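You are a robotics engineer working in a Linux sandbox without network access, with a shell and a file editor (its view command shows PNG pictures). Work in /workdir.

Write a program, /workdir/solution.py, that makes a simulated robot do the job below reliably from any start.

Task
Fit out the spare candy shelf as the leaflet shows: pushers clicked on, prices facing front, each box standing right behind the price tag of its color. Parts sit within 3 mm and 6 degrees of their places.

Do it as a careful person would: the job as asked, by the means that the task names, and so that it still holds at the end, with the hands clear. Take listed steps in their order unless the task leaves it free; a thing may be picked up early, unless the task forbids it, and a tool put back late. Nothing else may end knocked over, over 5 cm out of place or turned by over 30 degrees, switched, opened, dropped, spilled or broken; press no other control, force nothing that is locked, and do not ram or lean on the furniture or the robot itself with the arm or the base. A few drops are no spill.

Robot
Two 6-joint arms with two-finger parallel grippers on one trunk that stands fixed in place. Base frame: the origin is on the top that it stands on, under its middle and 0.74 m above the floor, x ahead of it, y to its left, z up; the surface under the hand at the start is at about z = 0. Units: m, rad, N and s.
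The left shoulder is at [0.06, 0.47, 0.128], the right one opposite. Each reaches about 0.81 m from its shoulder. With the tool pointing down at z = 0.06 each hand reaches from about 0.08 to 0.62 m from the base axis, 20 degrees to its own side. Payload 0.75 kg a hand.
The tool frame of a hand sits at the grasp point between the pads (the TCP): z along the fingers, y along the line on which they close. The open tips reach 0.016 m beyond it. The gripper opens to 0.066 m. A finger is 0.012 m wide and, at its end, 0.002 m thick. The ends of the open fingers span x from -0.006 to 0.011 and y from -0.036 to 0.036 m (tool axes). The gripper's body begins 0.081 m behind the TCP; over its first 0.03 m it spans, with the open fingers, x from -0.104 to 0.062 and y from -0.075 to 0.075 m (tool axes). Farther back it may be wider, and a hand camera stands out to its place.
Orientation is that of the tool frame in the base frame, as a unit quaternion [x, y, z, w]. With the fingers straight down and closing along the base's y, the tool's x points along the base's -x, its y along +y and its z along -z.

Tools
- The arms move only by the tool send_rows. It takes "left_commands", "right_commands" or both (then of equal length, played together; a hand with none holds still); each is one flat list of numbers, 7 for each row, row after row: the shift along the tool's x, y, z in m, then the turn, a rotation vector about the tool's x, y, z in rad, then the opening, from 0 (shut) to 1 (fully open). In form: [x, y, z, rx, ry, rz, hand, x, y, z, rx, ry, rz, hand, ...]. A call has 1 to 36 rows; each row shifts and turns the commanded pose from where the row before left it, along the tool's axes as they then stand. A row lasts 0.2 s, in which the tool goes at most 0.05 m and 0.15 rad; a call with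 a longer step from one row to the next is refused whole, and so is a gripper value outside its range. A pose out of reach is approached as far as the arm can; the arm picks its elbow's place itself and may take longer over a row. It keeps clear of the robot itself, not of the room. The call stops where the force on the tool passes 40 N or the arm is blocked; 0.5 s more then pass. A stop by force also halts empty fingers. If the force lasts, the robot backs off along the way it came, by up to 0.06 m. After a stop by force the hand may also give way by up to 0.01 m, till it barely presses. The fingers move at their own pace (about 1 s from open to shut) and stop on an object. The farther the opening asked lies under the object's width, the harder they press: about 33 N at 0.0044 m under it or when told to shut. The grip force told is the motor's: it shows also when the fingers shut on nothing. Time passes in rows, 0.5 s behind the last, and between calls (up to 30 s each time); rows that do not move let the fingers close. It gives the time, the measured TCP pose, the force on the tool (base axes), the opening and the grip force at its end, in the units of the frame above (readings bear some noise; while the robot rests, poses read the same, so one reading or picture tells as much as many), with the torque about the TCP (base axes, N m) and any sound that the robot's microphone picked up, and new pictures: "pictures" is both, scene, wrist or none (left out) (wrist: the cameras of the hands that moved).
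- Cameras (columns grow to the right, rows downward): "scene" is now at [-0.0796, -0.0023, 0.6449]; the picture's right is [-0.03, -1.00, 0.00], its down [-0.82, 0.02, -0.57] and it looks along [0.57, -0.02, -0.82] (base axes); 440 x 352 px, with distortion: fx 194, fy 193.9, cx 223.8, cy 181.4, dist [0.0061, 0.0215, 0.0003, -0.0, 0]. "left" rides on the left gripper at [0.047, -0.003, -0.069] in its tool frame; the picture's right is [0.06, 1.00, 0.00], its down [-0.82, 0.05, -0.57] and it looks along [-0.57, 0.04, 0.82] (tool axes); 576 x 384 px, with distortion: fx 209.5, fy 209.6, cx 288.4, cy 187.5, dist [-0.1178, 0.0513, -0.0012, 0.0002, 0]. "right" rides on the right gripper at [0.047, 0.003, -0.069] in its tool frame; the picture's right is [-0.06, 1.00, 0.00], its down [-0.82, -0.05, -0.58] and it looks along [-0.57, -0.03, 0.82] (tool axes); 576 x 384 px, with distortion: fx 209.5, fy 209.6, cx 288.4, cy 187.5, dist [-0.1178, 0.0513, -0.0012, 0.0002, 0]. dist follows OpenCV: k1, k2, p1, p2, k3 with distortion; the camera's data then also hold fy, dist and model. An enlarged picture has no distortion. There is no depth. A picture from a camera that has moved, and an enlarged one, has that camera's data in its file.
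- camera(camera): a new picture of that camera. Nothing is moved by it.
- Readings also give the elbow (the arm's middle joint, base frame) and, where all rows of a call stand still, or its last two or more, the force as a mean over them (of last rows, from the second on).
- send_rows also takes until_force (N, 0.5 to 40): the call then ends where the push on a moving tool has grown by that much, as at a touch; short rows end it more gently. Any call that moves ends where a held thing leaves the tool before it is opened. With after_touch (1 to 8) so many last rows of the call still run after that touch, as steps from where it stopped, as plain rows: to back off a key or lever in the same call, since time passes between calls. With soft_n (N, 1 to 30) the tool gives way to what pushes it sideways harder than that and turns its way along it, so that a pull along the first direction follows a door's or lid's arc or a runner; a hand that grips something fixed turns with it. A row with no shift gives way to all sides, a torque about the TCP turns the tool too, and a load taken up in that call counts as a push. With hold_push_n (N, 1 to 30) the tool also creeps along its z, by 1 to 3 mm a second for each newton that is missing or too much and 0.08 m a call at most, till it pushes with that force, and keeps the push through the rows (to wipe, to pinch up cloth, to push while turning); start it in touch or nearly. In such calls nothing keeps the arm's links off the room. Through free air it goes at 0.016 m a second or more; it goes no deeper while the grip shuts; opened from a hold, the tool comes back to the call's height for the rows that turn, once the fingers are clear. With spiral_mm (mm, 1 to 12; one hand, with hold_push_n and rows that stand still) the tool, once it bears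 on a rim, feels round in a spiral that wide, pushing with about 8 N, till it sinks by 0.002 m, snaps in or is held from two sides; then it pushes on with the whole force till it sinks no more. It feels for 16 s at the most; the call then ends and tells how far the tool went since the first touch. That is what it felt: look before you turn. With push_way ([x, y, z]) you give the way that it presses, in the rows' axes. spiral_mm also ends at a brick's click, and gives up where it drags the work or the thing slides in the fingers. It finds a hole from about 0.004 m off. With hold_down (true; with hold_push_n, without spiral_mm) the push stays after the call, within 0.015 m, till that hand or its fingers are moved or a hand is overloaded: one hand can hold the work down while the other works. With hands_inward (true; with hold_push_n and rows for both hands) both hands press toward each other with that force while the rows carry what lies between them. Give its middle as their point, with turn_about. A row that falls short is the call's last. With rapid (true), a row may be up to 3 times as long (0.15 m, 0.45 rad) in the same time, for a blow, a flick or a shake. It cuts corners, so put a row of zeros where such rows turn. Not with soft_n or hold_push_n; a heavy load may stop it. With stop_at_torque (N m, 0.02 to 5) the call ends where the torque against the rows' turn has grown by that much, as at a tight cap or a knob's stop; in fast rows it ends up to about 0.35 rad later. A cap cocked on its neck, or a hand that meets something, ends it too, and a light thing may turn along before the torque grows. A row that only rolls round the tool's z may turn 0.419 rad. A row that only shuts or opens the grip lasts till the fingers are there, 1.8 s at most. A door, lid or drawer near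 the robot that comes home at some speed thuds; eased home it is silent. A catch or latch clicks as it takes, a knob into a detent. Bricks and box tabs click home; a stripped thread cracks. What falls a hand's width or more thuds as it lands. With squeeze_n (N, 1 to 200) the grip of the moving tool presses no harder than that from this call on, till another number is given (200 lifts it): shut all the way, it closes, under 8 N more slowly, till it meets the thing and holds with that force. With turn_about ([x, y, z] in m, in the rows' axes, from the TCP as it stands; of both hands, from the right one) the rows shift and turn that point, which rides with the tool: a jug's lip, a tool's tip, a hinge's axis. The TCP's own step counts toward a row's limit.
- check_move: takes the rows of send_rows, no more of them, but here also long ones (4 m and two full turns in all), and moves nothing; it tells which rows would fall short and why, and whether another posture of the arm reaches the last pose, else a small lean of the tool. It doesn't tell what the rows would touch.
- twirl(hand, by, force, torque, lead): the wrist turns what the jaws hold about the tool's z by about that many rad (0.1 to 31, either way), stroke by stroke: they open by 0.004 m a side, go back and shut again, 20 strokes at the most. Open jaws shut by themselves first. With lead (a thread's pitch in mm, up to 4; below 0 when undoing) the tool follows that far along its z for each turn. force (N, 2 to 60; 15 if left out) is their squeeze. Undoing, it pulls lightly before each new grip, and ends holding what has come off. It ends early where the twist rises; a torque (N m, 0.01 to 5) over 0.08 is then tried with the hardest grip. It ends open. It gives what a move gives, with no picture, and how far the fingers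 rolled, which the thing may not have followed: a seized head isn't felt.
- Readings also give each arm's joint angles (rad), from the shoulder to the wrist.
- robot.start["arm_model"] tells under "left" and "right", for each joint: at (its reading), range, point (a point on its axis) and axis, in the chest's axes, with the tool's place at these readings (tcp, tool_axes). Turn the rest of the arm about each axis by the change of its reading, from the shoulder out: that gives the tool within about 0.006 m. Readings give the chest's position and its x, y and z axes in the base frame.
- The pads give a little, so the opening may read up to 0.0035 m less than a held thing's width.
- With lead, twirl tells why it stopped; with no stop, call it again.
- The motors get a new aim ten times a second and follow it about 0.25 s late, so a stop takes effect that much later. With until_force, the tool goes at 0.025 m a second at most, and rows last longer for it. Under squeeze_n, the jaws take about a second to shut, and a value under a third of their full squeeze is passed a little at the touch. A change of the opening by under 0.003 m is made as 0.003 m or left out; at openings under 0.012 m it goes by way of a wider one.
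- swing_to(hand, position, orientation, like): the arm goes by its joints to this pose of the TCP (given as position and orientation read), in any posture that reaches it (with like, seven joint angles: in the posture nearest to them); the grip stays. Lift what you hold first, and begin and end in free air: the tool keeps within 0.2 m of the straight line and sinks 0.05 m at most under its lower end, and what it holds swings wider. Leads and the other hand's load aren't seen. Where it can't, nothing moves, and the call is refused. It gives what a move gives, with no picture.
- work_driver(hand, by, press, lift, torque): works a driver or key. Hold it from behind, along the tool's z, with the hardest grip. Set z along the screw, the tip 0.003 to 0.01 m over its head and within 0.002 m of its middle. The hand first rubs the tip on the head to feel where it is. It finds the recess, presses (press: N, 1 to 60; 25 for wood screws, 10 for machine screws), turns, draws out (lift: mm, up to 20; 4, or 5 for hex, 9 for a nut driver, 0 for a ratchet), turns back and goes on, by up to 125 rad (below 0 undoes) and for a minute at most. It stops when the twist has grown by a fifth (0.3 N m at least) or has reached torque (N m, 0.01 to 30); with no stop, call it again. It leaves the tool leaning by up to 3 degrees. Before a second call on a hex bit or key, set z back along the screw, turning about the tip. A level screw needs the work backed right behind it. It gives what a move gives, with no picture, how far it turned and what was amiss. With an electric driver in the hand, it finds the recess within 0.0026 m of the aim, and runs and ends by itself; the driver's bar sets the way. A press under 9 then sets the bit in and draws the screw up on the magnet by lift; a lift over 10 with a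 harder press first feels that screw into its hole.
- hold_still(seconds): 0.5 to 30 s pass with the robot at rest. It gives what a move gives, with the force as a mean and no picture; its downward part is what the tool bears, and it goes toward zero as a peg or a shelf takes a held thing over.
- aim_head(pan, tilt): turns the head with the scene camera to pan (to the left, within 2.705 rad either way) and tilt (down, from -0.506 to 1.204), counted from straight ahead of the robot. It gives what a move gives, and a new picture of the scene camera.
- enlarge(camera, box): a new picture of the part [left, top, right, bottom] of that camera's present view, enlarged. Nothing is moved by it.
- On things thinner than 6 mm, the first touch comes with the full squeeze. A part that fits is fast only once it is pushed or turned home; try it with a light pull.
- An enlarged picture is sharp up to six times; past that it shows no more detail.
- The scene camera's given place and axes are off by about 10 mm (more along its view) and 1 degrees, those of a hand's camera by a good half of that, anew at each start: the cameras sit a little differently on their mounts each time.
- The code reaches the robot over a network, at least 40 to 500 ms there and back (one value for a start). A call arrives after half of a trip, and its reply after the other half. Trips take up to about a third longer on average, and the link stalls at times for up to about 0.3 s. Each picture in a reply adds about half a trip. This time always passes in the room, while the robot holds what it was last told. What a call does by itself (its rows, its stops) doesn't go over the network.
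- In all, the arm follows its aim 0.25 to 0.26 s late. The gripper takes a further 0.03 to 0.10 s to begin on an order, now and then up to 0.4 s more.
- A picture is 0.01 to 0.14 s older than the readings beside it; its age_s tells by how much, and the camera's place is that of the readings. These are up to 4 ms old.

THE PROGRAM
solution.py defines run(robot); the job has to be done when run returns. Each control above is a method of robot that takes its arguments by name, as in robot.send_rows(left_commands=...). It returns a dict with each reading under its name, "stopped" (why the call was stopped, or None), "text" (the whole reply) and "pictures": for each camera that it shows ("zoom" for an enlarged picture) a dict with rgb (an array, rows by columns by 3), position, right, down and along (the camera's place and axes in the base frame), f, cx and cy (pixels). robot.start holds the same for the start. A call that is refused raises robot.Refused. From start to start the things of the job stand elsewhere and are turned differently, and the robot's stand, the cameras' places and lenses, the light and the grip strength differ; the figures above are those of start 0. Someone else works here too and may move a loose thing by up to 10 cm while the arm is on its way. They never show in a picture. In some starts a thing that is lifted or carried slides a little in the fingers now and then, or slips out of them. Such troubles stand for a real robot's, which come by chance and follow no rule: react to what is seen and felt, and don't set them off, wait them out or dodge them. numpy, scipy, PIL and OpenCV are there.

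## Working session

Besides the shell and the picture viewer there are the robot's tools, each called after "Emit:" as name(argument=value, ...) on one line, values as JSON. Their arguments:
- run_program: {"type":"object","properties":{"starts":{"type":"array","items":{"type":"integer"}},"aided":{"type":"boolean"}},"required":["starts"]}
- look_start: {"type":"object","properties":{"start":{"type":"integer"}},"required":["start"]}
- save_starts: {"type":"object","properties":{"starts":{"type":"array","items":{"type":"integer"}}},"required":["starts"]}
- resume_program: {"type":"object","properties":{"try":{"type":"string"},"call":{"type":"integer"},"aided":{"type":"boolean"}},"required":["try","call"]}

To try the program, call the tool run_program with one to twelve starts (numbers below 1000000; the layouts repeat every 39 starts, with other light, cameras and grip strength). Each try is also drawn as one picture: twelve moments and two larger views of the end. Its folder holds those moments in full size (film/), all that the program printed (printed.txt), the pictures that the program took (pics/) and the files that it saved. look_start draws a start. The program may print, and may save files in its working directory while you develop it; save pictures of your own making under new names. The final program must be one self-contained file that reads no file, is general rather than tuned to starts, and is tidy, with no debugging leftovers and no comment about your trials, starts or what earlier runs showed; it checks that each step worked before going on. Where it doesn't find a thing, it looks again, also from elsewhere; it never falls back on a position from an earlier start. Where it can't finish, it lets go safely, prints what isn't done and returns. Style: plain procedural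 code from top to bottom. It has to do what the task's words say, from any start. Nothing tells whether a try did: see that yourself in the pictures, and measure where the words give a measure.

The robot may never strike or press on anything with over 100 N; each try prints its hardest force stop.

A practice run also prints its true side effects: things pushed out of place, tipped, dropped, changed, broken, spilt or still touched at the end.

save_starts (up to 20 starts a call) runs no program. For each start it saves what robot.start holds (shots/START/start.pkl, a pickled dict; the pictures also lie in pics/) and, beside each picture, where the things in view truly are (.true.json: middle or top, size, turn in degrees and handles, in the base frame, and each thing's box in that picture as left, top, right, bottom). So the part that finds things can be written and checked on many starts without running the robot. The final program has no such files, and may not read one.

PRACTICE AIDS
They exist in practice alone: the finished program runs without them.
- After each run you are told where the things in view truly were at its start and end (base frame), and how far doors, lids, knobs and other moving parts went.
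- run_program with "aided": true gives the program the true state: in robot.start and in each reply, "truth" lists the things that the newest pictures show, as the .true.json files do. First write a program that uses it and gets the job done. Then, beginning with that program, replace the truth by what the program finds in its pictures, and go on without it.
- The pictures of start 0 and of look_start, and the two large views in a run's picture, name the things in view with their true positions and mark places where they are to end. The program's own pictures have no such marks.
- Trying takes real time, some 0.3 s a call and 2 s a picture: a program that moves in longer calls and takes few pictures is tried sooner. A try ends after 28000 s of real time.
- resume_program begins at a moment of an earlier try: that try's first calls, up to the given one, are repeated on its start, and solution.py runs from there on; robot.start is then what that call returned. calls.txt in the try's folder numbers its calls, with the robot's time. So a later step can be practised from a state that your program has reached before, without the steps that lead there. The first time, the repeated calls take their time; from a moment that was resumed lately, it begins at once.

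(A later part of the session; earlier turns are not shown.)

View /workdir/runs/023_start136/0966_grip.jpg

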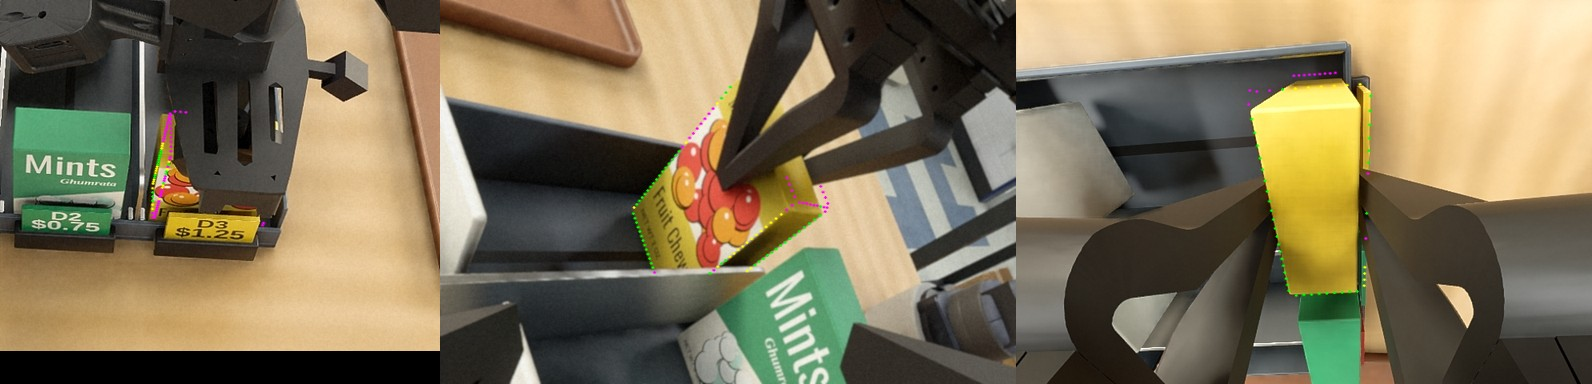

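View /workdir/runs/023_start136/0939_grip.jpg

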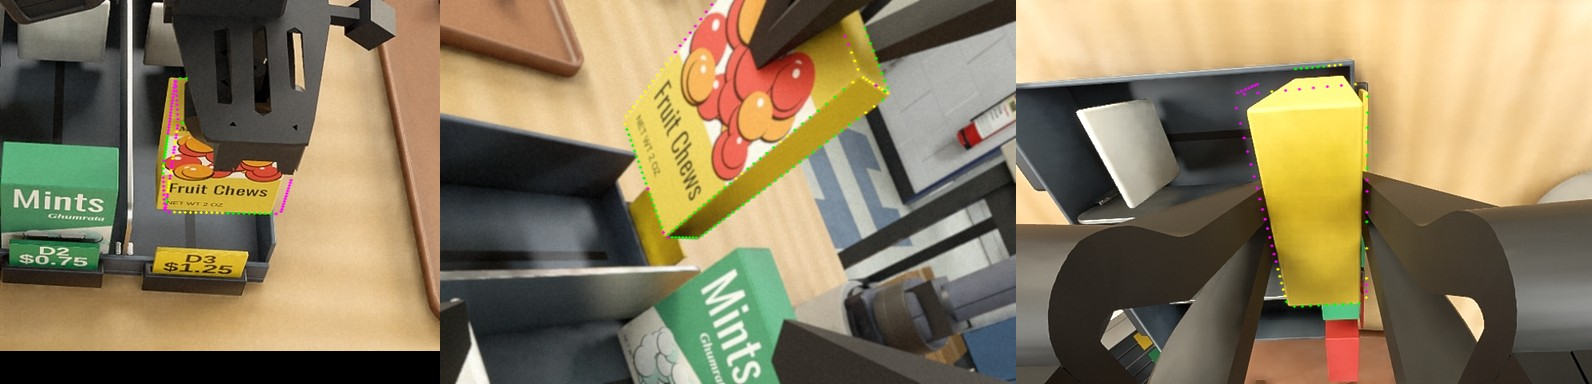

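```bash
cd /workdir && awk '/PLAN yellow box/{f=1} f' runs/023_start136/log.txt | grep "view \|grip" | cut -c1-170 | head -60; echo; awk '/PLAN green box/{f=1} f' runs/023_start136/log.txt | grep "view \|grip" | cut -c1-170 | head -14; grep -n "calib\|CAL" runs/023_start136/log.txt | head
```

```text
    view scene 0.69 [-0.2 -0.   0.4  0.1  0.   0. ]
    view left 0.30 [ 0.3 -0.3 -0.3  0.4  0.1  0.2]
    view right 0.78 [-0.2 -0.9  0.5  0.2  0.2  0.1]
   0939_grip yellow box like 0.43 moved [ 2.3  0.6 -2.8 -0.1  0.8 -0.9] 1234.3
    view scene 0.69 [ 0.6 -0.1 -0.1  0.1  0.3  0. ]
    view left 0.35 [-0.4 -0.8  0.5  0.4  0.2  0.4]
    view right 0.71 [-0.1  0.2  0.1 -0.4  0.1  0.2]
   0947_grip yellow box like 0.49 moved [ 1.   0.2  0.4  1.  -0.4  0.6] 1243.3
    view scene 0.68 [ 0.2 -0.  -0.1  0.1  0.3  0. ]
    view left 0.34 [-0.4 -0.5  0.3  0.4  0.2  0.3]
    view right 0.74 [-0.7  0.2 -2.   0.1  0.2 -0. ]
   0966_grip yellow box like 0.50 moved [ 0.3 -0.2 -2.5  1.1 -1.   0.4] 1265.1
    view scene 0.68 [ 0.4 -0.1 -0.   0.1  0.3  0. ]
    view left 0.34 [-0.3 -0.7  0.3  0.4  0.2  0.3]
    view right 0.73 [-0.2  0.2 -0.2 -0.3 -0.1  0.1]
   0971_grip yellow box like 0.47 moved [ 0.3  0.3  1.5 -0.6  0.8  0.5] 1268.0
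    view scene 0.68 [ 0.2  0.1 -0.1  0.1  0.3  0. ]
    view left 0.33 [-0.4 -0.4  0.3  0.3  0.2  0.3]
    view right 0.77 [-0.4 -0.2 -0.1  0.2 -0.1  0. ]
   0981_grip yellow box like 0.51 moved [ 0.  -0.  -0.8 -0.1  0.7 -0.3] 1277.1
    view scene 0.69 [ 0.4 -0.1  0.   0.1  0.3  0. ]
    view left 0.33 [-0.4 -0.7  0.3  0.4  0.2  0.4]
    view right 0.79 [-0.2 -0.  -0.1 -0.3 -0.1  0.1]
   0987_grip yellow box like 0.47 moved [-0.2  0.   0.5 -0.1 -0.2  0.3] 1281.3
    view scene 0.70 [0.2 0.  0.1 0.1 0.2 0. ]
    view left 0.33 [-0.5 -0.5  0.2  0.4  0.2  0.3]
    view right 0.72 [-0.3 -0.1  0.1 -0.2 -0.   0.1]
   0997_grip yellow box like 0.50 moved [ 0.2 -0.1 -0.2  0.   0.6  0.1] 1290.4
    view scene 0.69 [ 0.  -0.   0.5  0.1  0.3  0. ]
    view left 0.34 [-0.3 -0.8  0.4  0.4  0.3  0.4]
    view right 0.80 [-0.3 -0.2 -0.1 -0.3 -0.   0.1]
   1003_grip yellow box like 0.48 moved [-0.5 -0.3  1.5 -1.1  0.7  0.1] 1294.6
    view scene 0.69 [ 0.5 -0.  -0.1  0.   0.3  0. ]
    view left 0.34 [-0.4 -0.7  0.5  0.5  0.2  0.4]
    view right 0.75 [-0.4  0.6 -0.1 -0.5 -0.  -0.1]
   1012_grip yellow box like 0.48 moved [-0.2 -0.1 -0.1  0.3 -0.4 -0.2] 1305.2
    view scene 0.69 [ 0.2 -0.   0.1  0.1  0.3  0. ]
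    view left 0.33 [-0.3 -0.5  0.3  0.4  0.2  0.3]
    view right 0.72 [-0.2 -0.1  0.2 -0.3  0.1  0.1]
   1033_grip yellow box like 0.50 moved [ 0.7  0.7 -1.4  0.7  0.4  0. ] 1329.7
    view scene 0.69 [0.3 0.1 0.1 0.1 0.3 0. ]
    view left 0.34 [-0.4 -0.6  0.3  0.4  0.2  0.4]
    view right 0.72 [-0.6 -0.   0.3 -0.3 -0.   0.1]
   1038_grip yellow box like 0.46 moved [-0.4 -0.7  1.5 -0.9  1.   0.3] 1332.5
    view scene 0.70 [ 0.1 -0.   0.2  0.1  0.3  0. ]
    view left 0.33 [-0.3 -0.5  0.3  0.4  0.2  0.3]
    view right 0.73 [-0.3 -0.1  0.1 -0.3 -0.   0.1]
   1049_grip yellow box like 0.50 moved [ 0.4  0.6 -1.6  1.  -0.6 -0.4] 1343.0
    view scene 0.69 [ 0.3  0.1  0.   0.1  0.3 -0. ]
    view left 0.34 [-0.4 -0.6  0.4  0.4  0.2  0.4]
    view right 0.75 [-0.4 -0.3 -0.2  0.2 -0.   0. ]
   1054_grip yellow box like 0.45 moved [-0.3 -0.1 -0.3  0.4 -0.2 -0.1] 1345.9
    view scene 0.69 [0.3 0.  0.1 0.1 0.2 0. ]
    view left 0.33 [-0.3 -0.5  0.2  0.4  0.2  0.3]
    view right 0.76 [-0.3 -0.2  0.1 -0.3 -0.1  0.1]
   1064_grip yellow box like 0.50 moved [ 0.1  0.   0.3 -0.5  0.8  0.1] 1355.1
    view scene 0.70 [0.2 0.  0.2 0.1 0.3 0. ]
    view left 0.33 [-0.4 -0.5  0.2  0.4  0.2  0.3]
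    view right 0.75 [-0.6  0.1  0.3 -0.3 -0.1  0.1]
   1069_grip yellow box like 0.47 moved [-0.  -0.4  1.5 -1.1  0.6 -0.1] 1357.9

    view scene 0.71 [-0.1  0.   0.6 -0.   0.2 -0. ]
    view left 0.22 [-0.6 -0.6  1.2  0.2  0.2  0.3]
    view right 0.82 [-0.4 -0.3  0.3  0.2  0.1  0.2]
   0879_grip green box like 0.54 moved [ 0.  -0.1 -0.3  1.1 -0.3  0.4] 1158.7
    view scene 0.72 [0.3 0.1 0.3 0.  0.3 0. ]
    view left 0.14 [-0.9 -0.8  0.5  0.1  0.   0.5]
    view right 0.86 [-0.5 -0.2 -0.   0.1  0.1  0.1]
   0887_grip green box like 0.51 moved [ 0.4 -0.1 -0.4  0.  -0.2 -0.1] 1166.8
    view scene 0.69 [ 0.1  0.1  0.5 -0.   0.3 -0. ]
    view left 0.12 [-0.7 -0.8  0.3  0.  -0.   0.4]
    view right 0.88 [-0.4 -0.3  0.1  0.1  0.   0.1]
   0907_grip green box like 0.59 moved [-0.1  0.   0.1  0.3  0.1  0.1] 1190.1
    view scene 0.74 [ 0.1  0.1  0.2 -0.   0.1 -0. ]
    view left 0.13 [-1.  -0.7  0.1  0.1  0.   0.4]
13:calibrated 6 6 1.9383247603483618 [ 5.  -6.3  1.3] 69.3
23:calibrated 8 8 1.4258656714481939 [ 9.4 -5.9  5.8] 122.3
```

```bash
cd /workdir && cat src/c_vision.py src/z_debug.py
```

```text
# ---------------------------------------------------------------- fitting shapes to pictures

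def camera_place(picture):
    axes = np.c_[picture['right'], picture['down'], picture['along']]
    return frame(Rotation.from_matrix(axes).as_matrix(), picture['position'])


def make_view(picture, T, balls):
    """An enlarged picture, the camera's pose, and the robot's balls that may hide things in it."""
    return dict(rgb=picture['rgb'].astype(np.float32), f=picture['f'], centre=np.array([picture['cx'], picture['cy']]) - 0.5,
                T=T, balls=balls[norm(balls[:, :3] - T[:3, 3], axis=1) > balls[:, 3] + 0.006], blurs={})


def blurred(view, step):
    if step not in view['blurs']:
        view['blurs'][step] = cv2.GaussianBlur(view['rgb'], (0, 0), 0.8 * step)
    return view['blurs'][step]


def brightness(view, channel):
    return np.log(blurred(view, 1)[..., channel] + 20)


def project(view, points):
    """Pixels of points that are given in the camera's frame."""
    return points[..., :2] / np.maximum(points[..., 2:], 1e-3) * view['f'] + view['centre']


def pixels(view, points):
    return project(view, apply(inv(view['T']), points))


def at_height(view, uv, z):
    """The point at the height z that is seen at a pixel."""
    way = np.append((uv - view['centre']) / view['f'], np.ones(np.shape(uv)[:-1] + (1,)), -1) @ view['T'][:3, :3].T
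    return view['T'][:3, 3] + way * (z - view['T'][2, 3]) / np.minimum(way[..., 2:], -1e-3)


def sample(image, uv):
    uv = uv.astype(np.float32)
    return cv2.remap(image, uv[..., 0], uv[..., 1], cv2.INTER_LINEAR, borderMode=cv2.BORDER_REPLICATE)


def behind_pieces(planes, eye, points, grow, skip):
    """Which points do the pieces, grown a little, hide from the eye? The first bit of each ray doesn't count."""
    ways = (eye - points).T.astype(np.float32)
    flat = planes.reshape(-1, 4).astype(np.float32)
    rate = flat[:, :3] @ ways
    share = -(flat[:, :3] @ points.T.astype(np.float32) + flat[:, 3:] - grow) / np.where(abs(rate) < 1e-9, 1e-9, rate)
    enter = np.where(rate < -1e-9, share, -9).reshape(len(planes), FACES, -1).max(1)
    leave = np.where(rate >= -1e-9, share, 9).reshape(len(planes), FACES, -1).min(1)
    return (np.maximum(enter, skip / norm(ways, axis=0)) < np.minimum(leave, 1)).any(0)


def behind_balls(balls, eye, points):
    centres = balls[:, :3] - eye
    depth = np.clip(unit(points - eye) @ centres.T, 0, norm(points - eye, axis=1)[:, None])
    misses = (centres ** 2).sum(1) - 2 * depth * (unit(points - eye) @ centres.T) + depth ** 2
    return (misses < (balls[:, 3] + 0.002) ** 2).any(1)


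def seen_edges(model, T, view, others):
    """The edge points of a shape at the pose T that a view shows, with pixels, outward normals and weights."""
    to_camera = inv(view['T']) @ T
    eye = inv(to_camera)[:3, 3]
    ray = unit(eye - model['points'])
    upper, lower = (model['upper'] * ray).sum(1), (model['lower'] * ray).sum(1)
    least = np.minimum(upper, lower)
    crease = (least > 0) & model['creased']
    keep = np.where(least > 0, np.where(crease, least > 0.02, least < 0.03), np.maximum(upper, lower) > 0)
    keep &= (~model['top'] | (upper > 0.15)) & (abs((model['along'] * ray).sum(1)) < 0.97)
    out = unit(np.cross(model['along'], ray))
    out *= np.sign((out * (model['lower'] + np.where(crease, -1, 1)[:, None] * model['upper'])).sum(1))[:, None]
    ridge = unit(model['upper'] * np.where(model['top'], 0.3, 1)[:, None] + model['lower'])
    points = model['points'] + model['rounding'][:, None] * np.where(crease[:, None], ridge, out)
    local = apply(to_camera, points)
    uv = project(view, local)
    keep &= (local[:, 2] > 0.02) & (uv > 4).all(1) & (uv < np.array(view['rgb'].shape[1::-1]) - 5).all(1)
    i = np.flatnonzero(keep)
    if len(i):
        i = i[~behind_pieces(model['planes'], eye, points[i], -0.0003, 0.0012)]
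    if len(i) and len(view['balls']):
        i = i[~behind_balls(view['balls'], view['T'][:3, 3], apply(T, points[i]))]
    if len(i) and len(others):
        i = i[~behind_pieces(others, view['T'][:3, 3], apply(T, points[i]), 0.0005, 0.002)]
    along = unit(project(view, apply(to_camera, points[i] + 1e-4 * model['along'][i])) - uv[i])
    normal = np.c_[-along[:, 1], along[:, 0]]
    normal *= np.sign(((project(view, apply(to_camera, points[i] + 1e-4 * out[i])) - uv[i]) * normal).sum(1))[:, None]
    inner = crease[i] & ~model['top'][i]
    return dict(points=points[i], uv=uv[i], normal=normal, inner=inner, sign=np.where(inner, 0, model['sign'][i]),
                weight=model['weight'][i] * np.where(inner, 0.3, 1) * np.clip(np.maximum(upper, lower)[i] / 0.25, 0.1, 1))


def find_edges(model, view, edges, reach):
    """How many pixels each edge lies from where it is expected, and how clear it is."""
    step = 1 if reach < 9 else 2 if reach < 20 else 4
    count = int(np.ceil(reach / step)) + 2
    offsets = np.arange(-count, count + 1.0) * step
    uv = edges['uv'][:, None] + offsets[:, None] * edges['normal'][:, None]
    along = edges['normal'][:, None, ::-1] * [step, -step]
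    profile = sum(sample(blurred(view, step), uv + k * along) for k in (-1.5, 0, 1.5)) / 3
    drop = profile[:, :-2] - profile[:, 2:]
    strength = np.maximum(drop @ model['tint'] * edges['sign'][:, None],
                          norm(drop, axis=2) * 0.6 * np.where(edges['sign'], model['lax'], 1)[:, None])
    level = profile[:, 2:-2].mean(2) + 40
    before, here, after = strength[:, :-2], strength[:, 1:-1], strength[:, 2:]
    peak = (here >= before) & (here > after)
    best = np.arange(len(uv)), (peak * here / (here + 0.15 * level) * np.exp(-0.7 * (offsets[2:-2] / reach) ** 2)).argmax(1)
    fine = 0.5 * (before - after)[best] / np.minimum((before - 2 * here + after)[best], -1e-9)
    return offsets[2:-2][best[1]] + step * np.clip(fine, -0.5, 0.5), peak[best] * np.clip((here[best] / level[best] - 0.025) / 0.1, 0, 1)


def belief(T, axes, tolerances):
    """Information about a pose T, from tolerances along and about the axes of another frame."""
    rows = adjoint(inv(axes) @ T) / tolerances[:, None]
    return rows.T @ rows


def fit(model, T, views, others, prior, reaches=(4, 2.5, 1.5, 1, 0.6), start=None):
    """Refines a pose on the edges in the views; reaches are in millimetres.

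    Gives the pose, the share of its visible edges that were found, and the pose's information matrix.
    """
    expected, share, information = T, 0.0, prior
    T = T if start is None else start
    for reach in reaches:
        found = []
        for view in views:
            edges = seen_edges(model, T, view, others)
            if len(edges['uv']) >= 6:
                scale = view['f'] * MM / np.median(norm(apply(T, edges['points']) - view['T'][:3, 3], axis=1))
                span = np.clip(reach * scale, 2, 48)
                offset, clear = find_edges(model, view, edges, span)
                found.append((view, edges, edges['uv'] + offset[:, None] * edges['normal'], clear * edges['weight'], span, scale))
        if not found:
            return T, 0.0, prior
        for _ in range(3):
            information, slope, matched = prior, prior @ to_step(inv(expected) @ T), 0.0
            for view, edges, goal, weight, span, scale in found:
                to_camera = inv(view['T']) @ T
                local = apply(to_camera, edges['points'])
                error = ((project(view, local) - goal) * edges['normal']).sum(1)
                pull = np.c_[edges['normal'], -(edges['normal'] * local[:, :2]).sum(1) / local[:, 2]] * view['f'] / local[:, 2:]
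                pull = pull @ to_camera[:3, :3]
                rows = np.c_[pull, np.cross(edges['points'], pull)]
                trust = weight / (1 + (error / (0.35 * span)) ** 2) ** 2 / (0.5 * span) ** 2
                information = information + rows.T @ (rows * trust[:, None])
                slope = slope + rows.T @ (trust * error)
                matched += (weight * np.exp(-(error / max(1.2, 0.5 * scale)) ** 2)).sum()
            T = T @ from_step(-np.linalg.solve(information, slope))
        share = matched / (sum(item[1]['weight'].sum() for item in found) + 4)
    return T, share, information


def stain(view, colour, most=1):
    """How much each pixel looks like the stuff of a thing: 0 is not at all, 1 or more is clearly."""
    if colour not in view:
        image = blurred(view, 1)
        r, g, b = np.moveaxis(np.log(image + 15), -1, 0)
        warm, sunny = r - g, g - b
        if colour == 'red':
            value = np.minimum(warm - 1.6 * sunny - 0.05, warm - 0.15) / 0.15
        elif colour == 'green':
            value = np.minimum(-warm - 0.08, sunny - 0.04) / 0.12
        elif colour == 'yellow':
            value = np.minimum(np.minimum(sunny - 2 * warm - 0.08, sunny - 0.18), 2 * warm + 0.25) / 0.15
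        elif colour == 'grey':
            value = np.minimum((0.2 - (r - b)) / 0.15, (np.percentile(g, 90) - 0.1 - g) / 0.2)
        else:
            value = np.minimum((0.33 - abs(r - b - 0.05)) / 0.12, (b - np.percentile(g, 80) + 0.5) / 0.2)
        view[colour] = value
    return np.clip(view[colour], 0, most)


def outline_mask(model, T, view, grow=0):
    mask = np.zeros(view['rgb'].shape[:2], np.uint8)
    for piece in model['pieces']:
        corners = np.clip(pixels(view, apply(T, piece)), -3000, 3000)
        cv2.fillConvexPoly(mask, cv2.convexHull(np.round(corners).astype(np.int32)), 1)
    return cv2.dilate(mask, np.ones((2 * grow + 1,) * 2)) > 0


def slopes(image, step):
    """Soft unit gradients of an image, blurred for a search in steps of so many pixels."""
    soft = cv2.GaussianBlur(image, (0, 0), max(0.7, 0.55 * step))
    gradient = np.dstack([cv2.Sobel(soft, cv2.CV_32F, 1, 0), cv2.Sobel(soft, cv2.CV_32F, 0, 1)]) * max(step, 1.3) / 8
    return gradient / (norm(gradient, axis=2, keepdims=True) + 0.12)


def ranked(results):
    return sorted(results, key=lambda result: -result[0])


def slide_scores(model, poses, view, image, others, slides, step):
    """How well the shape's outline suits an image that is bright on it, for each of the poses and each slide from there."""
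    gradient = slopes(image, step * view['f'] / norm(middle_of(model, poses[0]) - view['T'][:3, 3]))
    moves = (slides @ view['T'][:3, :3]).T.astype(np.float32)
    scores = np.zeros((len(poses), len(slides)))
    for T, score in zip(poses, scores):
        edges = seen_edges(model, T, view, others)
        i = np.flatnonzero(~edges['inner'])
        i = i[::len(i) // 90 + 1]
        if len(i) > 8:
            x, y, z = apply(inv(view['T']) @ T, edges['points'][i]).T.astype(np.float32)[:, None] + moves[..., None]
            uv = np.dstack([part / np.maximum(z, 1e-3) * float(view['f']) + float(centre) for part, centre in zip((x, y), view['centre'])])
            drop = -np.einsum('ijk,jk->ij', sample(gradient, uv), edges['normal'][i])
            drop = np.where(edges['sign'][i], np.maximum(drop * edges['sign'][i], 0), drop)
            score[:] = (drop ** 2 @ edges['weight'][i]) / (edges['weight'][i].sum() + 10)
    return scores


def slide_grid(axes, span, step):
    line = np.arange(-span, span + 1e-6, step)
    return np.array(list(itertools.product(line, line))) @ axes


def search(model, poses, view, image, others, span, step, count):
    """The best places of a shape that is slid over the table from each of the poses."""
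    slides = slide_grid([X, Y], span, step)
    scores = slide_scores(model, poses, view, image, others, slides, step)
    return [shift(*slides[scores[i].argmax()]) @ poses[i] for i in np.argsort(-scores.max(1))[:count] if scores[i].any()]


def likeness(model, T, views, others):
    """How well the views bear out a shape at the pose T: its edges are there, with its colour inside them."""
    scores, weights = [0.0], [8.0]
    for view in views:
        edges = seen_edges(model, T, view, others)
        if len(edges['uv']) >= 6:
            scale = view['f'] * MM / norm(middle_of(model, T) - view['T'][:3, 3])
            offset, clear = find_edges(model, view, edges, max(2, 1.5 * scale))
            inside = edges['uv'] - edges['normal'] * np.clip(1.3 * scale, 1, 3)
            lining = np.where(edges['sign'], sample(stain(view, model['colour']), inside[None])[0], 1)
            scores += list(clear * np.exp(-(offset / max(1.2, 0.8 * scale)) ** 2) * (0.3 + 0.7 * lining))
            weights += list(edges['weight'])
    return np.average(scores, weights=weights)


def peaks(image, apart, least, count):
    """The highest places of an image, as pixels."""
    image, found = image.astype(np.float32), []
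    while len(found) < count and image.max() > least:
        row, column = np.unravel_index(image.argmax(), image.shape)
        cv2.circle(image, (int(column), int(row)), apart, 0, -1)
        found.append(np.array([column, row], float))
    return found


def blobs(model, view, free, count):
    """The free pixels at which a patch of a thing's colour and size stands out most from its ground."""
    scale = 16 * view['T'][2, 3] / (-view['T'][2, 2] * view['f'] * model['size'])
    layers = np.dstack([np.log(view['rgb'] + 15), 0.3 * stain(view, model['colour']) * free])
    small = cv2.GaussianBlur(cv2.resize(layers, None, fx=scale, fy=scale, interpolation=cv2.INTER_AREA), (0, 0), 0.8)
    ring = [np.roll(small, (round(10 * np.sin(angle)), round(10 * np.cos(angle))), (0, 1)) for angle in np.arange(0, 360, 30) * DEG]
    contrast = np.percentile(norm(small - np.array(ring), axis=3), 30, axis=0)
    return [(uv + 0.5) / scale for uv in peaks(contrast * small[..., 3], 5, 0.008, count)]


def blob_guesses(model, rests, view, spots, others):
    """Poses of a thing that suit the patches of its colour at these pixels."""
    image, guesses = stain(view, model['colour'], 2.5) + stain(view, model['colour']) / 2, []
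    for uv in spots:
        poses = []
        for rest in rests:
            spot = at_height(view, uv, middle_of(model, rest)[2] + TRAY_FLOOR)
            poses += list(shift(*spot[:2], TRAY_FLOOR) @ turn(2, np.arange(0, 360 if model is PUSHER else 180, 9) * DEG) @ rest)
        guesses += search(model, poses, view, image, others, 0.4 * model['size'], 0.0025, 4 + min(2 * len(rests), 20))
    return guesses


def line_guesses(view, free, heights, rolls):
    """Poses of a divider whose top edge lies on a straight line in the picture, with its ends at two of these heights."""
    lines = cv2.createLineSegmentDetector().detect(blurred(view, 1)[..., 2].astype(np.uint8))[0]
    guesses = []
    for ends in [] if lines is None else lines.reshape(-1, 2, 2):
        for pair in itertools.product(heights, heights) if free[tuple(ends.mean(0)[::-1].astype(int))] else []:
            a, b = at_height(view, ends, np.array(pair)[:, None])
            length = norm(b - a)
            if 0.08 < length < 0.215:
                line = shift(*(a + b) / 2) @ turn(2, np.arctan2(*(b - a)[1::-1])) @ turn(1, np.arcsin((a - b)[2] / length))
                guesses += [line @ turn(0, roll) @ shift(x * (0.096 - length / 2), 0, -0.058) for roll in rolls for x in (-1, 0, 1)]
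    return guesses


def best_poses(model, guesses, views, others, tolerances, least=0.2):
    """The guesses that fit best, refined, as pairs of likeness and pose."""
    results = []
    for guess in guesses:
        prior = belief(guess, shift(*middle_of(model, guess)), tolerances)
        T = fit(model, guess, views, others, prior, (6, 4, 2.5))[0]
        if likeness(model, T, views, others) >= least:
            T = fit(model, T, views, others, prior, (2.5, 1.5, 1))[0]
            results.append((likeness(model, T, views, others), T))
    return ranked(results)


def print_bands(model, T, view, others):
    """How busy the print is, and how pure the colour, in the lower, middle and upper band of a thing's front; NaN where hidden."""
    low, high = model['corners'].min(0), model['corners'].max(0)
    heights = np.array([[0.2], [0.51], [0.78]]) + np.linspace(-0.1, 0.1, 6)
    points = apply(T, [(low[0], y * high[1], z * high[2]) for z in heights.ravel() for y in np.linspace(-0.7, 0.7, 36)])
    eye, uv = view['T'][:3, 3], pixels(view, points)
    seen = ~behind_pieces(others, eye, points, 0.0005, 0.002) & ~behind_balls(view['balls'], eye, points)
    seen &= (uv > 4).all(1) & (uv < np.array(view['rgb'].shape[1::-1]) - 5).all(1) & (unit(points - eye) @ T[:3, 0] > 0.3)
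    if seen.mean() < 0.3 or sample(stain(view, model['colour']), uv[None])[0, seen].mean() < 0.15:
        return np.full((2, 3), np.nan)
    face = sample(blurred(view, 1), uv.reshape(heights.size, -1, 2))
    busy = norm(np.log(face + 20) - cv2.blur(np.log(face + 20), (7, 1)), axis=2).ravel()
    purity = (face @ model['tint']).ravel()
    purity = np.clip(purity / max(np.percentile(purity[seen], 85), 10), 0, 1)
    bands = [seen & (np.arange(len(seen)) * 3 // len(seen) == band) for band in range(3)]
    return np.transpose([(np.percentile(busy[i], 82), purity[i].mean()) if i.mean() > 0.1 else (np.nan, np.nan) for i in bands])


import pickle
from PIL import Image
np.set_printoptions(precision=1, suppress=True, linewidth=200)
CLOCK = [0, 0]
def note(*a):
    with open('log.txt', 'a') as f: print(*a, file=f)
def st(T):
    s = to_step(T); return np.r_[s[:3] * 1000, s[3:] / DEG]
def extra(reply):
    return {k: v for k, v in reply.items() if not (k.startswith(('left_', 'right_', 'chest', 'head', 'left joints', 'right joints')) or k in ('stopped', 'text', 'clock', 'truth', 'pictures'))} or ''
class Spy:
    def __init__(self, robot): self.robot = robot; self.start = robot.start; self.Refused = robot.Refused
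    def __getattr__(self, name):
        def call(**k):
            r = getattr(self.robot, name)(**k); CLOCK[0] = r.get('clock', CLOCK[0]); CLOCK[1] += 1
            if name == 'send_rows' and (r['stopped'] or extra(r)): note('  !! call', CLOCK[1], CLOCK[0], r['stopped'], extra(r))
            return r
        return call
def draw(model, T, view, others=(), img=None):
    if img is None: img = view['rgb'].astype(np.uint8)
    e = seen_edges(model, T, view, others)
    if len(e['uv']) < 2: return img
    off, q = find_edges(model, view, e, 2)
    for uv, o, qq in zip(e['uv'], off, q):
        c = (0, 255, 0) if qq > 0.3 and abs(o) < 1 else (255, 255, 0) if qq > 0.3 else (255, 0, 255)
        cv2.circle(img, tuple(np.round(uv * 16).astype(int).tolist()), 12, c, -1, cv2.LINE_AA, 4)
    return img
def dbg(world, tag, part, T, views, text):
    name = '%04d_%s' % (CLOCK[1], tag)
    note('  ', name, part['name'], text, CLOCK[0])
    if not views: return
    ims = [draw(part['model'], T, v, obstacles(world, part)) for v in views]
    Image.fromarray(np.hstack([np.pad(i, ((0, 384 - len(i)), (0, 0), (0, 0))) if len(i) <= 384 else i for i in ims])).save(name + '.jpg', quality=90)
    if tag == 'seek' or part['fallen'] or (tag == 'grip' and (part['kind'] == 'divider' or CLOCK[1] % 5 == 0)): pickle.dump(dict(T=T, kind=part['kind'], colour=part['model']['colour'], shelf=world['shelf'], others=obstacles(world, part), rest=obstacles(world)[len(SHELF['planes']):],
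                     arms={h: {k: v for k, v in a.items() if k != 'part'} | dict(holds=a['part'] is part) for h, a in world['arms'].items()},
                     views=[dict(rgb=v['rgb'].astype(np.uint8), f=v['f'], centre=v['centre'], T=v['T'], balls=v['balls']) for v in views]), open(name + '.pkl', 'wb'))
def dbg_survey(world, view):
    img = draw(LEAFLET, world['leaflet'], view)
    for p in world['parts']:
        if p['pose'] is None: note('  MISSING', p['name'])
        else: img = draw(p['model'], part_pose(world, p), view, obstacles(world, p), img)
    Image.fromarray(img).save('%04d_survey.jpg' % CLOCK[1], quality=90)
    if CLOCK[1] < 80 or any(p['pose'] is None for p in world['parts']): pickle.dump(dict(arms={h: {k: v for k, v in a.items() if k != 'part'} for h, a in world['arms'].items()}, backdrop=next((p['backdrop'] for p in world['parts'] if p['pose'] is None), None), shelf=world['shelf'], leaflet=world['leaflet'], parts=[(p['name'], p['pose'], p['place']) for p in world['parts']],
                     view=dict(rgb=view['rgb'].astype(np.uint8), f=view['f'], centre=view['centre'], T=view['T'], balls=view['balls'])), open('%04d_survey.pkl' % CLOCK[1], 'wb'))
```

```bash
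cd /workdir && cat dev/t42.py; ls runs/023_start136/*grip.pkl | tr '\n' ' '; grep -n "BOX" src/b_shapes.py; sed -n 1,171p src/b_shapes.py
```

```text
from t25 import *
import lib,collections
rng=np.random.default_rng(0);R=collections.defaultdict(list)
def grip(d,expected):
    a=[a for a in d['arms'].values() if a['holds']][0];model,views,others=d['model'],d['views'],d['others'];pads=tool_pose(a)@shift(*PADS);results=[]
    for widely in (False, True):
        for start in slid_poses(model, expected, pads, views, others) if widely else [expected]:
            T = fit(model, start, views, others, belief(start, pads, IN_THE_HAND), (5, 3, 2, 1.2, 0.8, 0.6))[0]
            slid = norm(apply(T, model['corners']) - apply(expected, model['corners']), axis=1).mean()
            results.append((likeness(model, T, views, others) - 2 * slid, T))
        score, T = ranked(results)[0]
        if score > 0.55 and model is not DIVIDER: break
    return score,T
fs=sorted(glob.glob('runs/%s*/*_grip.pkl'%sys.argv[1]));rng.shuffle(fs)
for f in fs:
    d=loadv(f)
    if len(R[d['kind']])>=int(sys.argv[2]):continue
    a=[a for a in d['arms'].values() if a['holds']][0];pads=tool_pose(a)@shift(*PADS)
    s0=likeness(d['model'],d['T'],d['views'],d['others'])
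    for amp in (0.3,1):
        e=pads@shift(*rng.uniform(-1,1,3)*[0.014*amp,0.0005,0.014*amp])@turn(1,rng.uniform(-.4,.4)*amp)@inv(pads)@d['T']
        t0=time.time();s,T=grip(d,e)
        err=norm(apply(T,d['model']['corners'])-apply(d['T'],d['model']['corners']),axis=1).max()*1000
        R[d['kind']].append((err,time.time()-t0))
        if err>1.2:print(f[5:],d['kind'],len(d['views']),amp,'true %.2f got %.2f (%.2f) err %.1f'%(s0,s,likeness(d['model'],T,d['views'],d['others']),err),flush=True)
for k,v in R.items():v=np.array(v);print(k,len(v),(v[:,0]<1.2).mean(),v[:,1].mean())
runs/023_start136/0075_grip.pkl runs/023_start136/0084_grip.pkl runs/023_start136/0103_grip.pkl runs/023_start136/0113_grip.pkl runs/023_start136/0133_grip.pkl runs/023_start136/0168_grip.pkl runs/023_start136/0177_grip.pkl runs/023_start136/0197_grip.pkl runs/023_start136/0230_grip.pkl runs/023_start136/0295_grip.pkl runs/023_start136/0420_grip.pkl runs/023_start136/0470_grip.pkl runs/023_start136/0490_grip.pkl runs/023_start136/0525_grip.pkl runs/023_start136/0550_grip.pkl runs/023_start136/1105_grip.pkl runs/023_start136/1115_grip.pkl runs/023_start136/1170_grip.pkl runs/023_start136/1190_grip.pkl runs/023_start136/1335_grip.pkl runs/023_start136/1380_grip.pkl runs/023_start136/1385_grip.pkl runs/023_start136/1460_grip.pkl runs/023_start136/1480_grip.pkl runs/023_start136/1495_grip.pkl runs/023_start136/1510_grip.pkl runs/023_start136/1565_grip.pkl runs/023_start136/1625_grip.pkl runs/023_start136/1690_grip.pkl runs/023_start136/1815_grip.pkl runs/023_start136/1835_grip.pkl runs/023_start136/1925_grip.pkl runs/023_start136/1945_grip.pkl 85:BOX_X = -85.9
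127:BOXES = {colour: shape([block((-13, 13), (-31, 31), (0, 92), edges='all')], 0.003, colour, tint, 0.3) for colour, tint in TINTS.items()}


# ---------------------------------------------------------------- shapes of the things (millimetres)

FACES = 10


def solid(points, edges='outline', rounding=0.5, sign=1, weight=1.0, opaque=True):
    """A convex piece. Its edges show as 'outline', 'all', 'top' or 'none'; sign -1 is darker than its ground."""
    points = np.array(points, float) * MM
    planes = ConvexHull(points).equations
    planes = planes[np.unique(np.round(planes, 5) + 0.0, axis=0, return_index=True)[1]]
    return dict(points=points, planes=planes, edges=edges, rounding=rounding * MM, sign=sign, weight=weight, opaque=opaque)


def block(xs, ys, zs, **looks):
    return solid(list(itertools.product(xs, ys, zs)), **looks)


def prism(outline, ys, **looks):
    return solid([(x, y, z) for x, z in outline for y in ys], **looks)


def edge_samples(piece, spacing):
    """Rows of place, direction, both face normals and the looks, along the edges of a piece."""
    rows = []
    for a, b in itertools.combinations(piece['planes'][np.argsort(-piece['planes'][:, 2])], 2):
        ends = piece['points'][(abs(piece['points'] @ np.c_[a[:3], b[:3]] + [a[3], b[3]]) < 1e-6).all(1)]
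        if len(ends) < 2 or (piece['edges'] == 'top' and a[2] < 0.5):
            continue
        length = norm(ends[1] - ends[0])
        if length < 0.0025 or a[:3] @ b[:3] > 0.9:
            continue
        count = max(2, int(length / spacing + 0.4))
        margin = min(0.25, (piece['rounding'] + 0.0005) / length)
        inset = piece['rounding'] * (a[:3] + b[:3]) / (1 + a[:3] @ b[:3])
        for share in margin + (1 - 2 * margin) * (np.arange(count) + 0.5) / count:
            rows.append([*(ends[0] + (ends[1] - ends[0]) * share - inset), *unit(ends[1] - ends[0]), *a[:3], *b[:3],
                         piece['rounding'], piece['sign'], piece['weight'], piece['edges'] != 'outline', piece['edges'] == 'top'])
    return rows


def rest_poses(corners, middle):
    """Upright first, then the other ways in which a thing lies firmly on a level top, its middle over the origin."""
    planes = solid(corners / MM)['planes']
    poses = [shift(*-middle[:2])]
    for plane in planes[abs(planes[:, 2]) < 0.99]:
        height = -(plane[:3] @ middle + plane[3])
        if np.sort(-(planes[:, :3] @ middle + planes[:, 3]) / np.maximum(planes[:, :3] @ plane[:3], 1e-6))[0] > height - 1e-6:
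            R = Rotation.align_vectors([-Z], [plane[:3]])[0].as_matrix()
            pose = frame(R, height * Z - R @ middle)
            foot = apply(pose, corners)
            if np.linalg.svd(foot[foot[:, 2] < 1e-5, :2])[1][1] > 0.2 * height:
                poses.append(pose)
    return poses


def middle_of(model, T):
    return apply(T, [model['middle']])[0]


def leaning_poses(model):
    """The ways in which a thing may lie flat or across others, its middle over the origin."""
    tilts = [np.eye(4)] + [turn(axis, angle * DEG) for axis in (0, 1) for angle in (-40, -20, 20, 40)]
    poses = [tilt @ rest for rest in model['rests'] for tilt in tilts]
    return [shift(*-middle_of(model, T)[:2], -apply(T, model['corners'])[:, 2].min()) @ T for T in poses]


def shape(pieces, spacing=0.003, colour='white', tint=(0.33, 0.33, 0.33), lax=0.0):
    """A thing made of convex pieces. Its colour stands out by tint; lax lets edges of any other contrast count."""
    rows = np.array([row for piece in pieces if piece['edges'] != 'none' for row in edge_samples(piece, spacing)])
    opaque = [piece for piece in pieces if piece['opaque']]
    corners = np.concatenate([piece['points'] for piece in opaque])
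    middle = np.average([piece['points'].mean(0) for piece in opaque], 0, [ConvexHull(piece['points']).volume for piece in opaque])
    return dict(points=rows[:, :3], along=rows[:, 3:6], upper=rows[:, 6:9], lower=rows[:, 9:12], rounding=rows[:, 12],
                sign=rows[:, 13], weight=rows[:, 14], creased=rows[:, 15] > 0, top=rows[:, 16] > 0,
                planes=np.array([np.resize(piece['planes'], (FACES, 4)) for piece in opaque]),
                pieces=[piece['points'] for piece in opaque], corners=corners, middle=middle, size=norm(np.ptp(corners, axis=0)),
                rests=rest_poses(corners, middle), colour=colour, tint=np.array(tint, np.float32), lax=lax)


TRAY_FLOOR, RIM = 0.004, 0.018
LANES = (81, 0, -81)
GUIDES = (40.5, -40.5)
BOX_X = -85.9
FLOOR, STUD_X, PAD_TOP, STUD_TOP, HOLDER_X, HOLDER_TOP, REAR_GUIDE_TOP = 5, 60, 8.8, 16, -107.5, 20, 39.6


def shelf_shape():
    """x points to the back wall, y to the left; the origin lies under the middle of the floor."""
    wall = dict(rounding=0.6, sign=0, weight=0.5)
    pieces = [block((-103, 103), (-123, 123), (0.3, FLOOR), edges='none'),
              block((100, 103), (-123, 123), (0.3, 59.7), **wall), block((-103, -100), (-123, 123), (0.3, 21.8), **wall)]
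    for side in (1, -1):
        pieces.append(prism([(-103, 0.3), (103, 0.3), (103, 43.5), (-98.2, 43.5), (-103, 21.8)], (120 * side, 123 * side), **wall))
        for y in GUIDES:
            post = (y + 1.8 * side, y + 5 * side)
            pieces.append(block((92, 100), post, (FLOOR, REAR_GUIDE_TOP), edges='top', rounding=0.6))
            pieces.append(block((-100, -92), post, (FLOOR, 21.8), edges='top', rounding=0.6))
    for y in LANES:
        pieces += [block((-88, 100), (y - 3, y + 3), (FLOOR - 1, FLOOR), edges='top', rounding=0, sign=-1, opaque=False),
                   block((STUD_X - 15, STUD_X + 15), (y - 13, y + 13), (FLOOR, PAD_TOP), rounding=0.8, sign=-1),
                   block((STUD_X - 6.1, STUD_X + 6.1), (y - 6.1, y + 6.1), (PAD_TOP, 15.8), edges='top', rounding=1),
                   block((-111.9, -103), (y - 28.8, y + 28.8), (0, 19.8), rounding=0.8, sign=-1),
                   block((HOLDER_X - 1.9, HOLDER_X + 1.9), (y - 25.5, y + 25.5), (19, 20.1), edges='top', rounding=0, sign=-1,
                         opaque=False),
                   block((103, 123.6), (y - 21.8, y + 21.8), (6.5, 49.6), rounding=2.5, sign=-1, weight=0.5)]
    return shape(pieces)


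TINTS = {'red': (0.6, -0.9, 0.0), 'green': (-0.7, 0.7, 0.0), 'yellow': (0.0, 0.7, -0.7)}
SHELF = shelf_shape()
LEAFLET = shape([prism([(0, 0), (3, 0), (156, 263.5), (153, 265)], (-210, 210)),
                 prism([(3, 0), (190, 0), (156, 263.5)], (-210, 210), edges='none')], 0.008, tint=(0.0, 0.3, 0.7), lax=0.5)
LEAFLET_LEAN = 0.58
# The pictures on it: where their middles lie across and up, their width, their height and how dark they are.
LEAFLET_PICTURES = [(152, 164, 88, 48, 2), (50, 164, 88, 48, 1), (-50, 164, 88, 48, 1), (-149, 164, 88, 48, 1),
                    (152, 56, 88, 48, 1), (25, 62, 130, 70, 2), (-128, 57, 110, 84, 2)]
DIVIDER = shape([prism([(-99.5, 4), (-95.5, 0), (95.5, 0), (99.5, 4), (99.5, 53), (94.5, 58), (-94.5, 58), (-99.5, 53)], (-1.5, 1.5),
                       sign=0, weight=0.5),
                 block((-93, 93), (-1.5, 1.5), (57, 58), edges='top', opaque=False)])
DIVIDER['weight'] = DIVIDER['weight'] * np.where(abs(DIVIDER['along'][:, 0]) < 0.9, 3, 1)
PUSHER = shape([block((-20.2, -16.4), (-28, 28), (0, 64), rounding=1.4),
                block((-16.4, 16.5), (-15, 15), (0, 14), edges='all', rounding=1.4),
                prism([(-16.4, 14), (11.4, 14), (-16.4, 40.2)], (-2, 2), edges='all')], 0.002, tint=(0.1, 0.3, 0.6), lax=0.4)
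TAGS = {colour: shape([block((-1.5, 1.5), (-25, 25), (0, 38))], 0.002, colour, tint, 0.15) for colour, tint in TINTS.items()}
BOXES = {colour: shape([block((-13, 13), (-31, 31), (0, 92), edges='all')], 0.003, colour, tint, 0.3) for colour, tint in TINTS.items()}


def plane_distance(planes, points):
    """Distance of each point from the nearest piece, below zero inside it."""
    flat = planes.reshape(-1, 4).astype(np.float32)
    heights = flat[:, :3] @ points.reshape(-1, 3).T.astype(np.float32) + flat[:, 3:]
    return heights.reshape(len(planes), FACES, -1).max(1).min(0).reshape(points.shape[:-1])


# ---------------------------------------------------------------- the robot as a set of balls (x, y, z, radius)

TIP = 0.016
PALM = np.array([(x, y, -86, 19) for x in (-6, 6) for y in range(-60, 61, 20)]
                + [(30, 0, -86, 14), (50, 0, -80, 15), (-45, 0, -118, 22), (-70, 0, -116, 29), (-88, 0, -108, 29)]
                + [(0, 0, z, 36) for z in (-120, -145, -170, -198)]) * MM
FINGER_BALLS = 78


def hand_balls(width):
    """The gripper in its tool frame, fingers first."""
    back = np.array([1.5, 4, 7, 10.5, 14.5, 19, 24.5, 31, 39, 48, 58, 68, 80]) * MM
    radius = np.clip(0.0008 + 0.195 * back, 0.0015, 0.0105)
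    reach = np.minimum(0.006 + 0.36 * back, 0.029) - radius
    fingers = [np.c_[0.002 + rib * reach, side * (width / 2 + 0.085 * back + radius), TIP - back, radius]
               for side in (1, -1) for rib in (-1, 0, 1)]
    return np.concatenate(fingers + [PALM])


def moved(T, balls):
    centres = apply(T, balls[..., :3])
    return np.concatenate([centres, np.broadcast_to(balls[..., 3:], centres.shape[:-1] + (1,))], -1)


def arm_balls(hand, q):
    elbow, wrist, _ = links(hand, q)
    upper = np.array([(-0.03, 0, -back, 0.048) for back in (0, 0.05, 0.1, 0.15, 0.2, 0.25)])
    fore = np.array([(0, 0, -back, 0.04) for back in (0.03, 0.07, 0.11, 0.15, 0.19, 0.23, 0.27)])
    return np.concatenate([moved(elbow, upper), moved(wrist, fore)], -2)


def ball_gap(a, b):
    """Least gap between two sets of balls; a may hold many sets."""
    squares = (a[..., :3] ** 2).sum(-1)[..., None] + (b[:, :3] ** 2).sum(-1) - 2 * a[..., :3] @ b[:, :3].T
    return (np.sqrt(np.maximum(squares, 0)) - a[..., 3:] - b[:, 3]).min((-1, -2))
```

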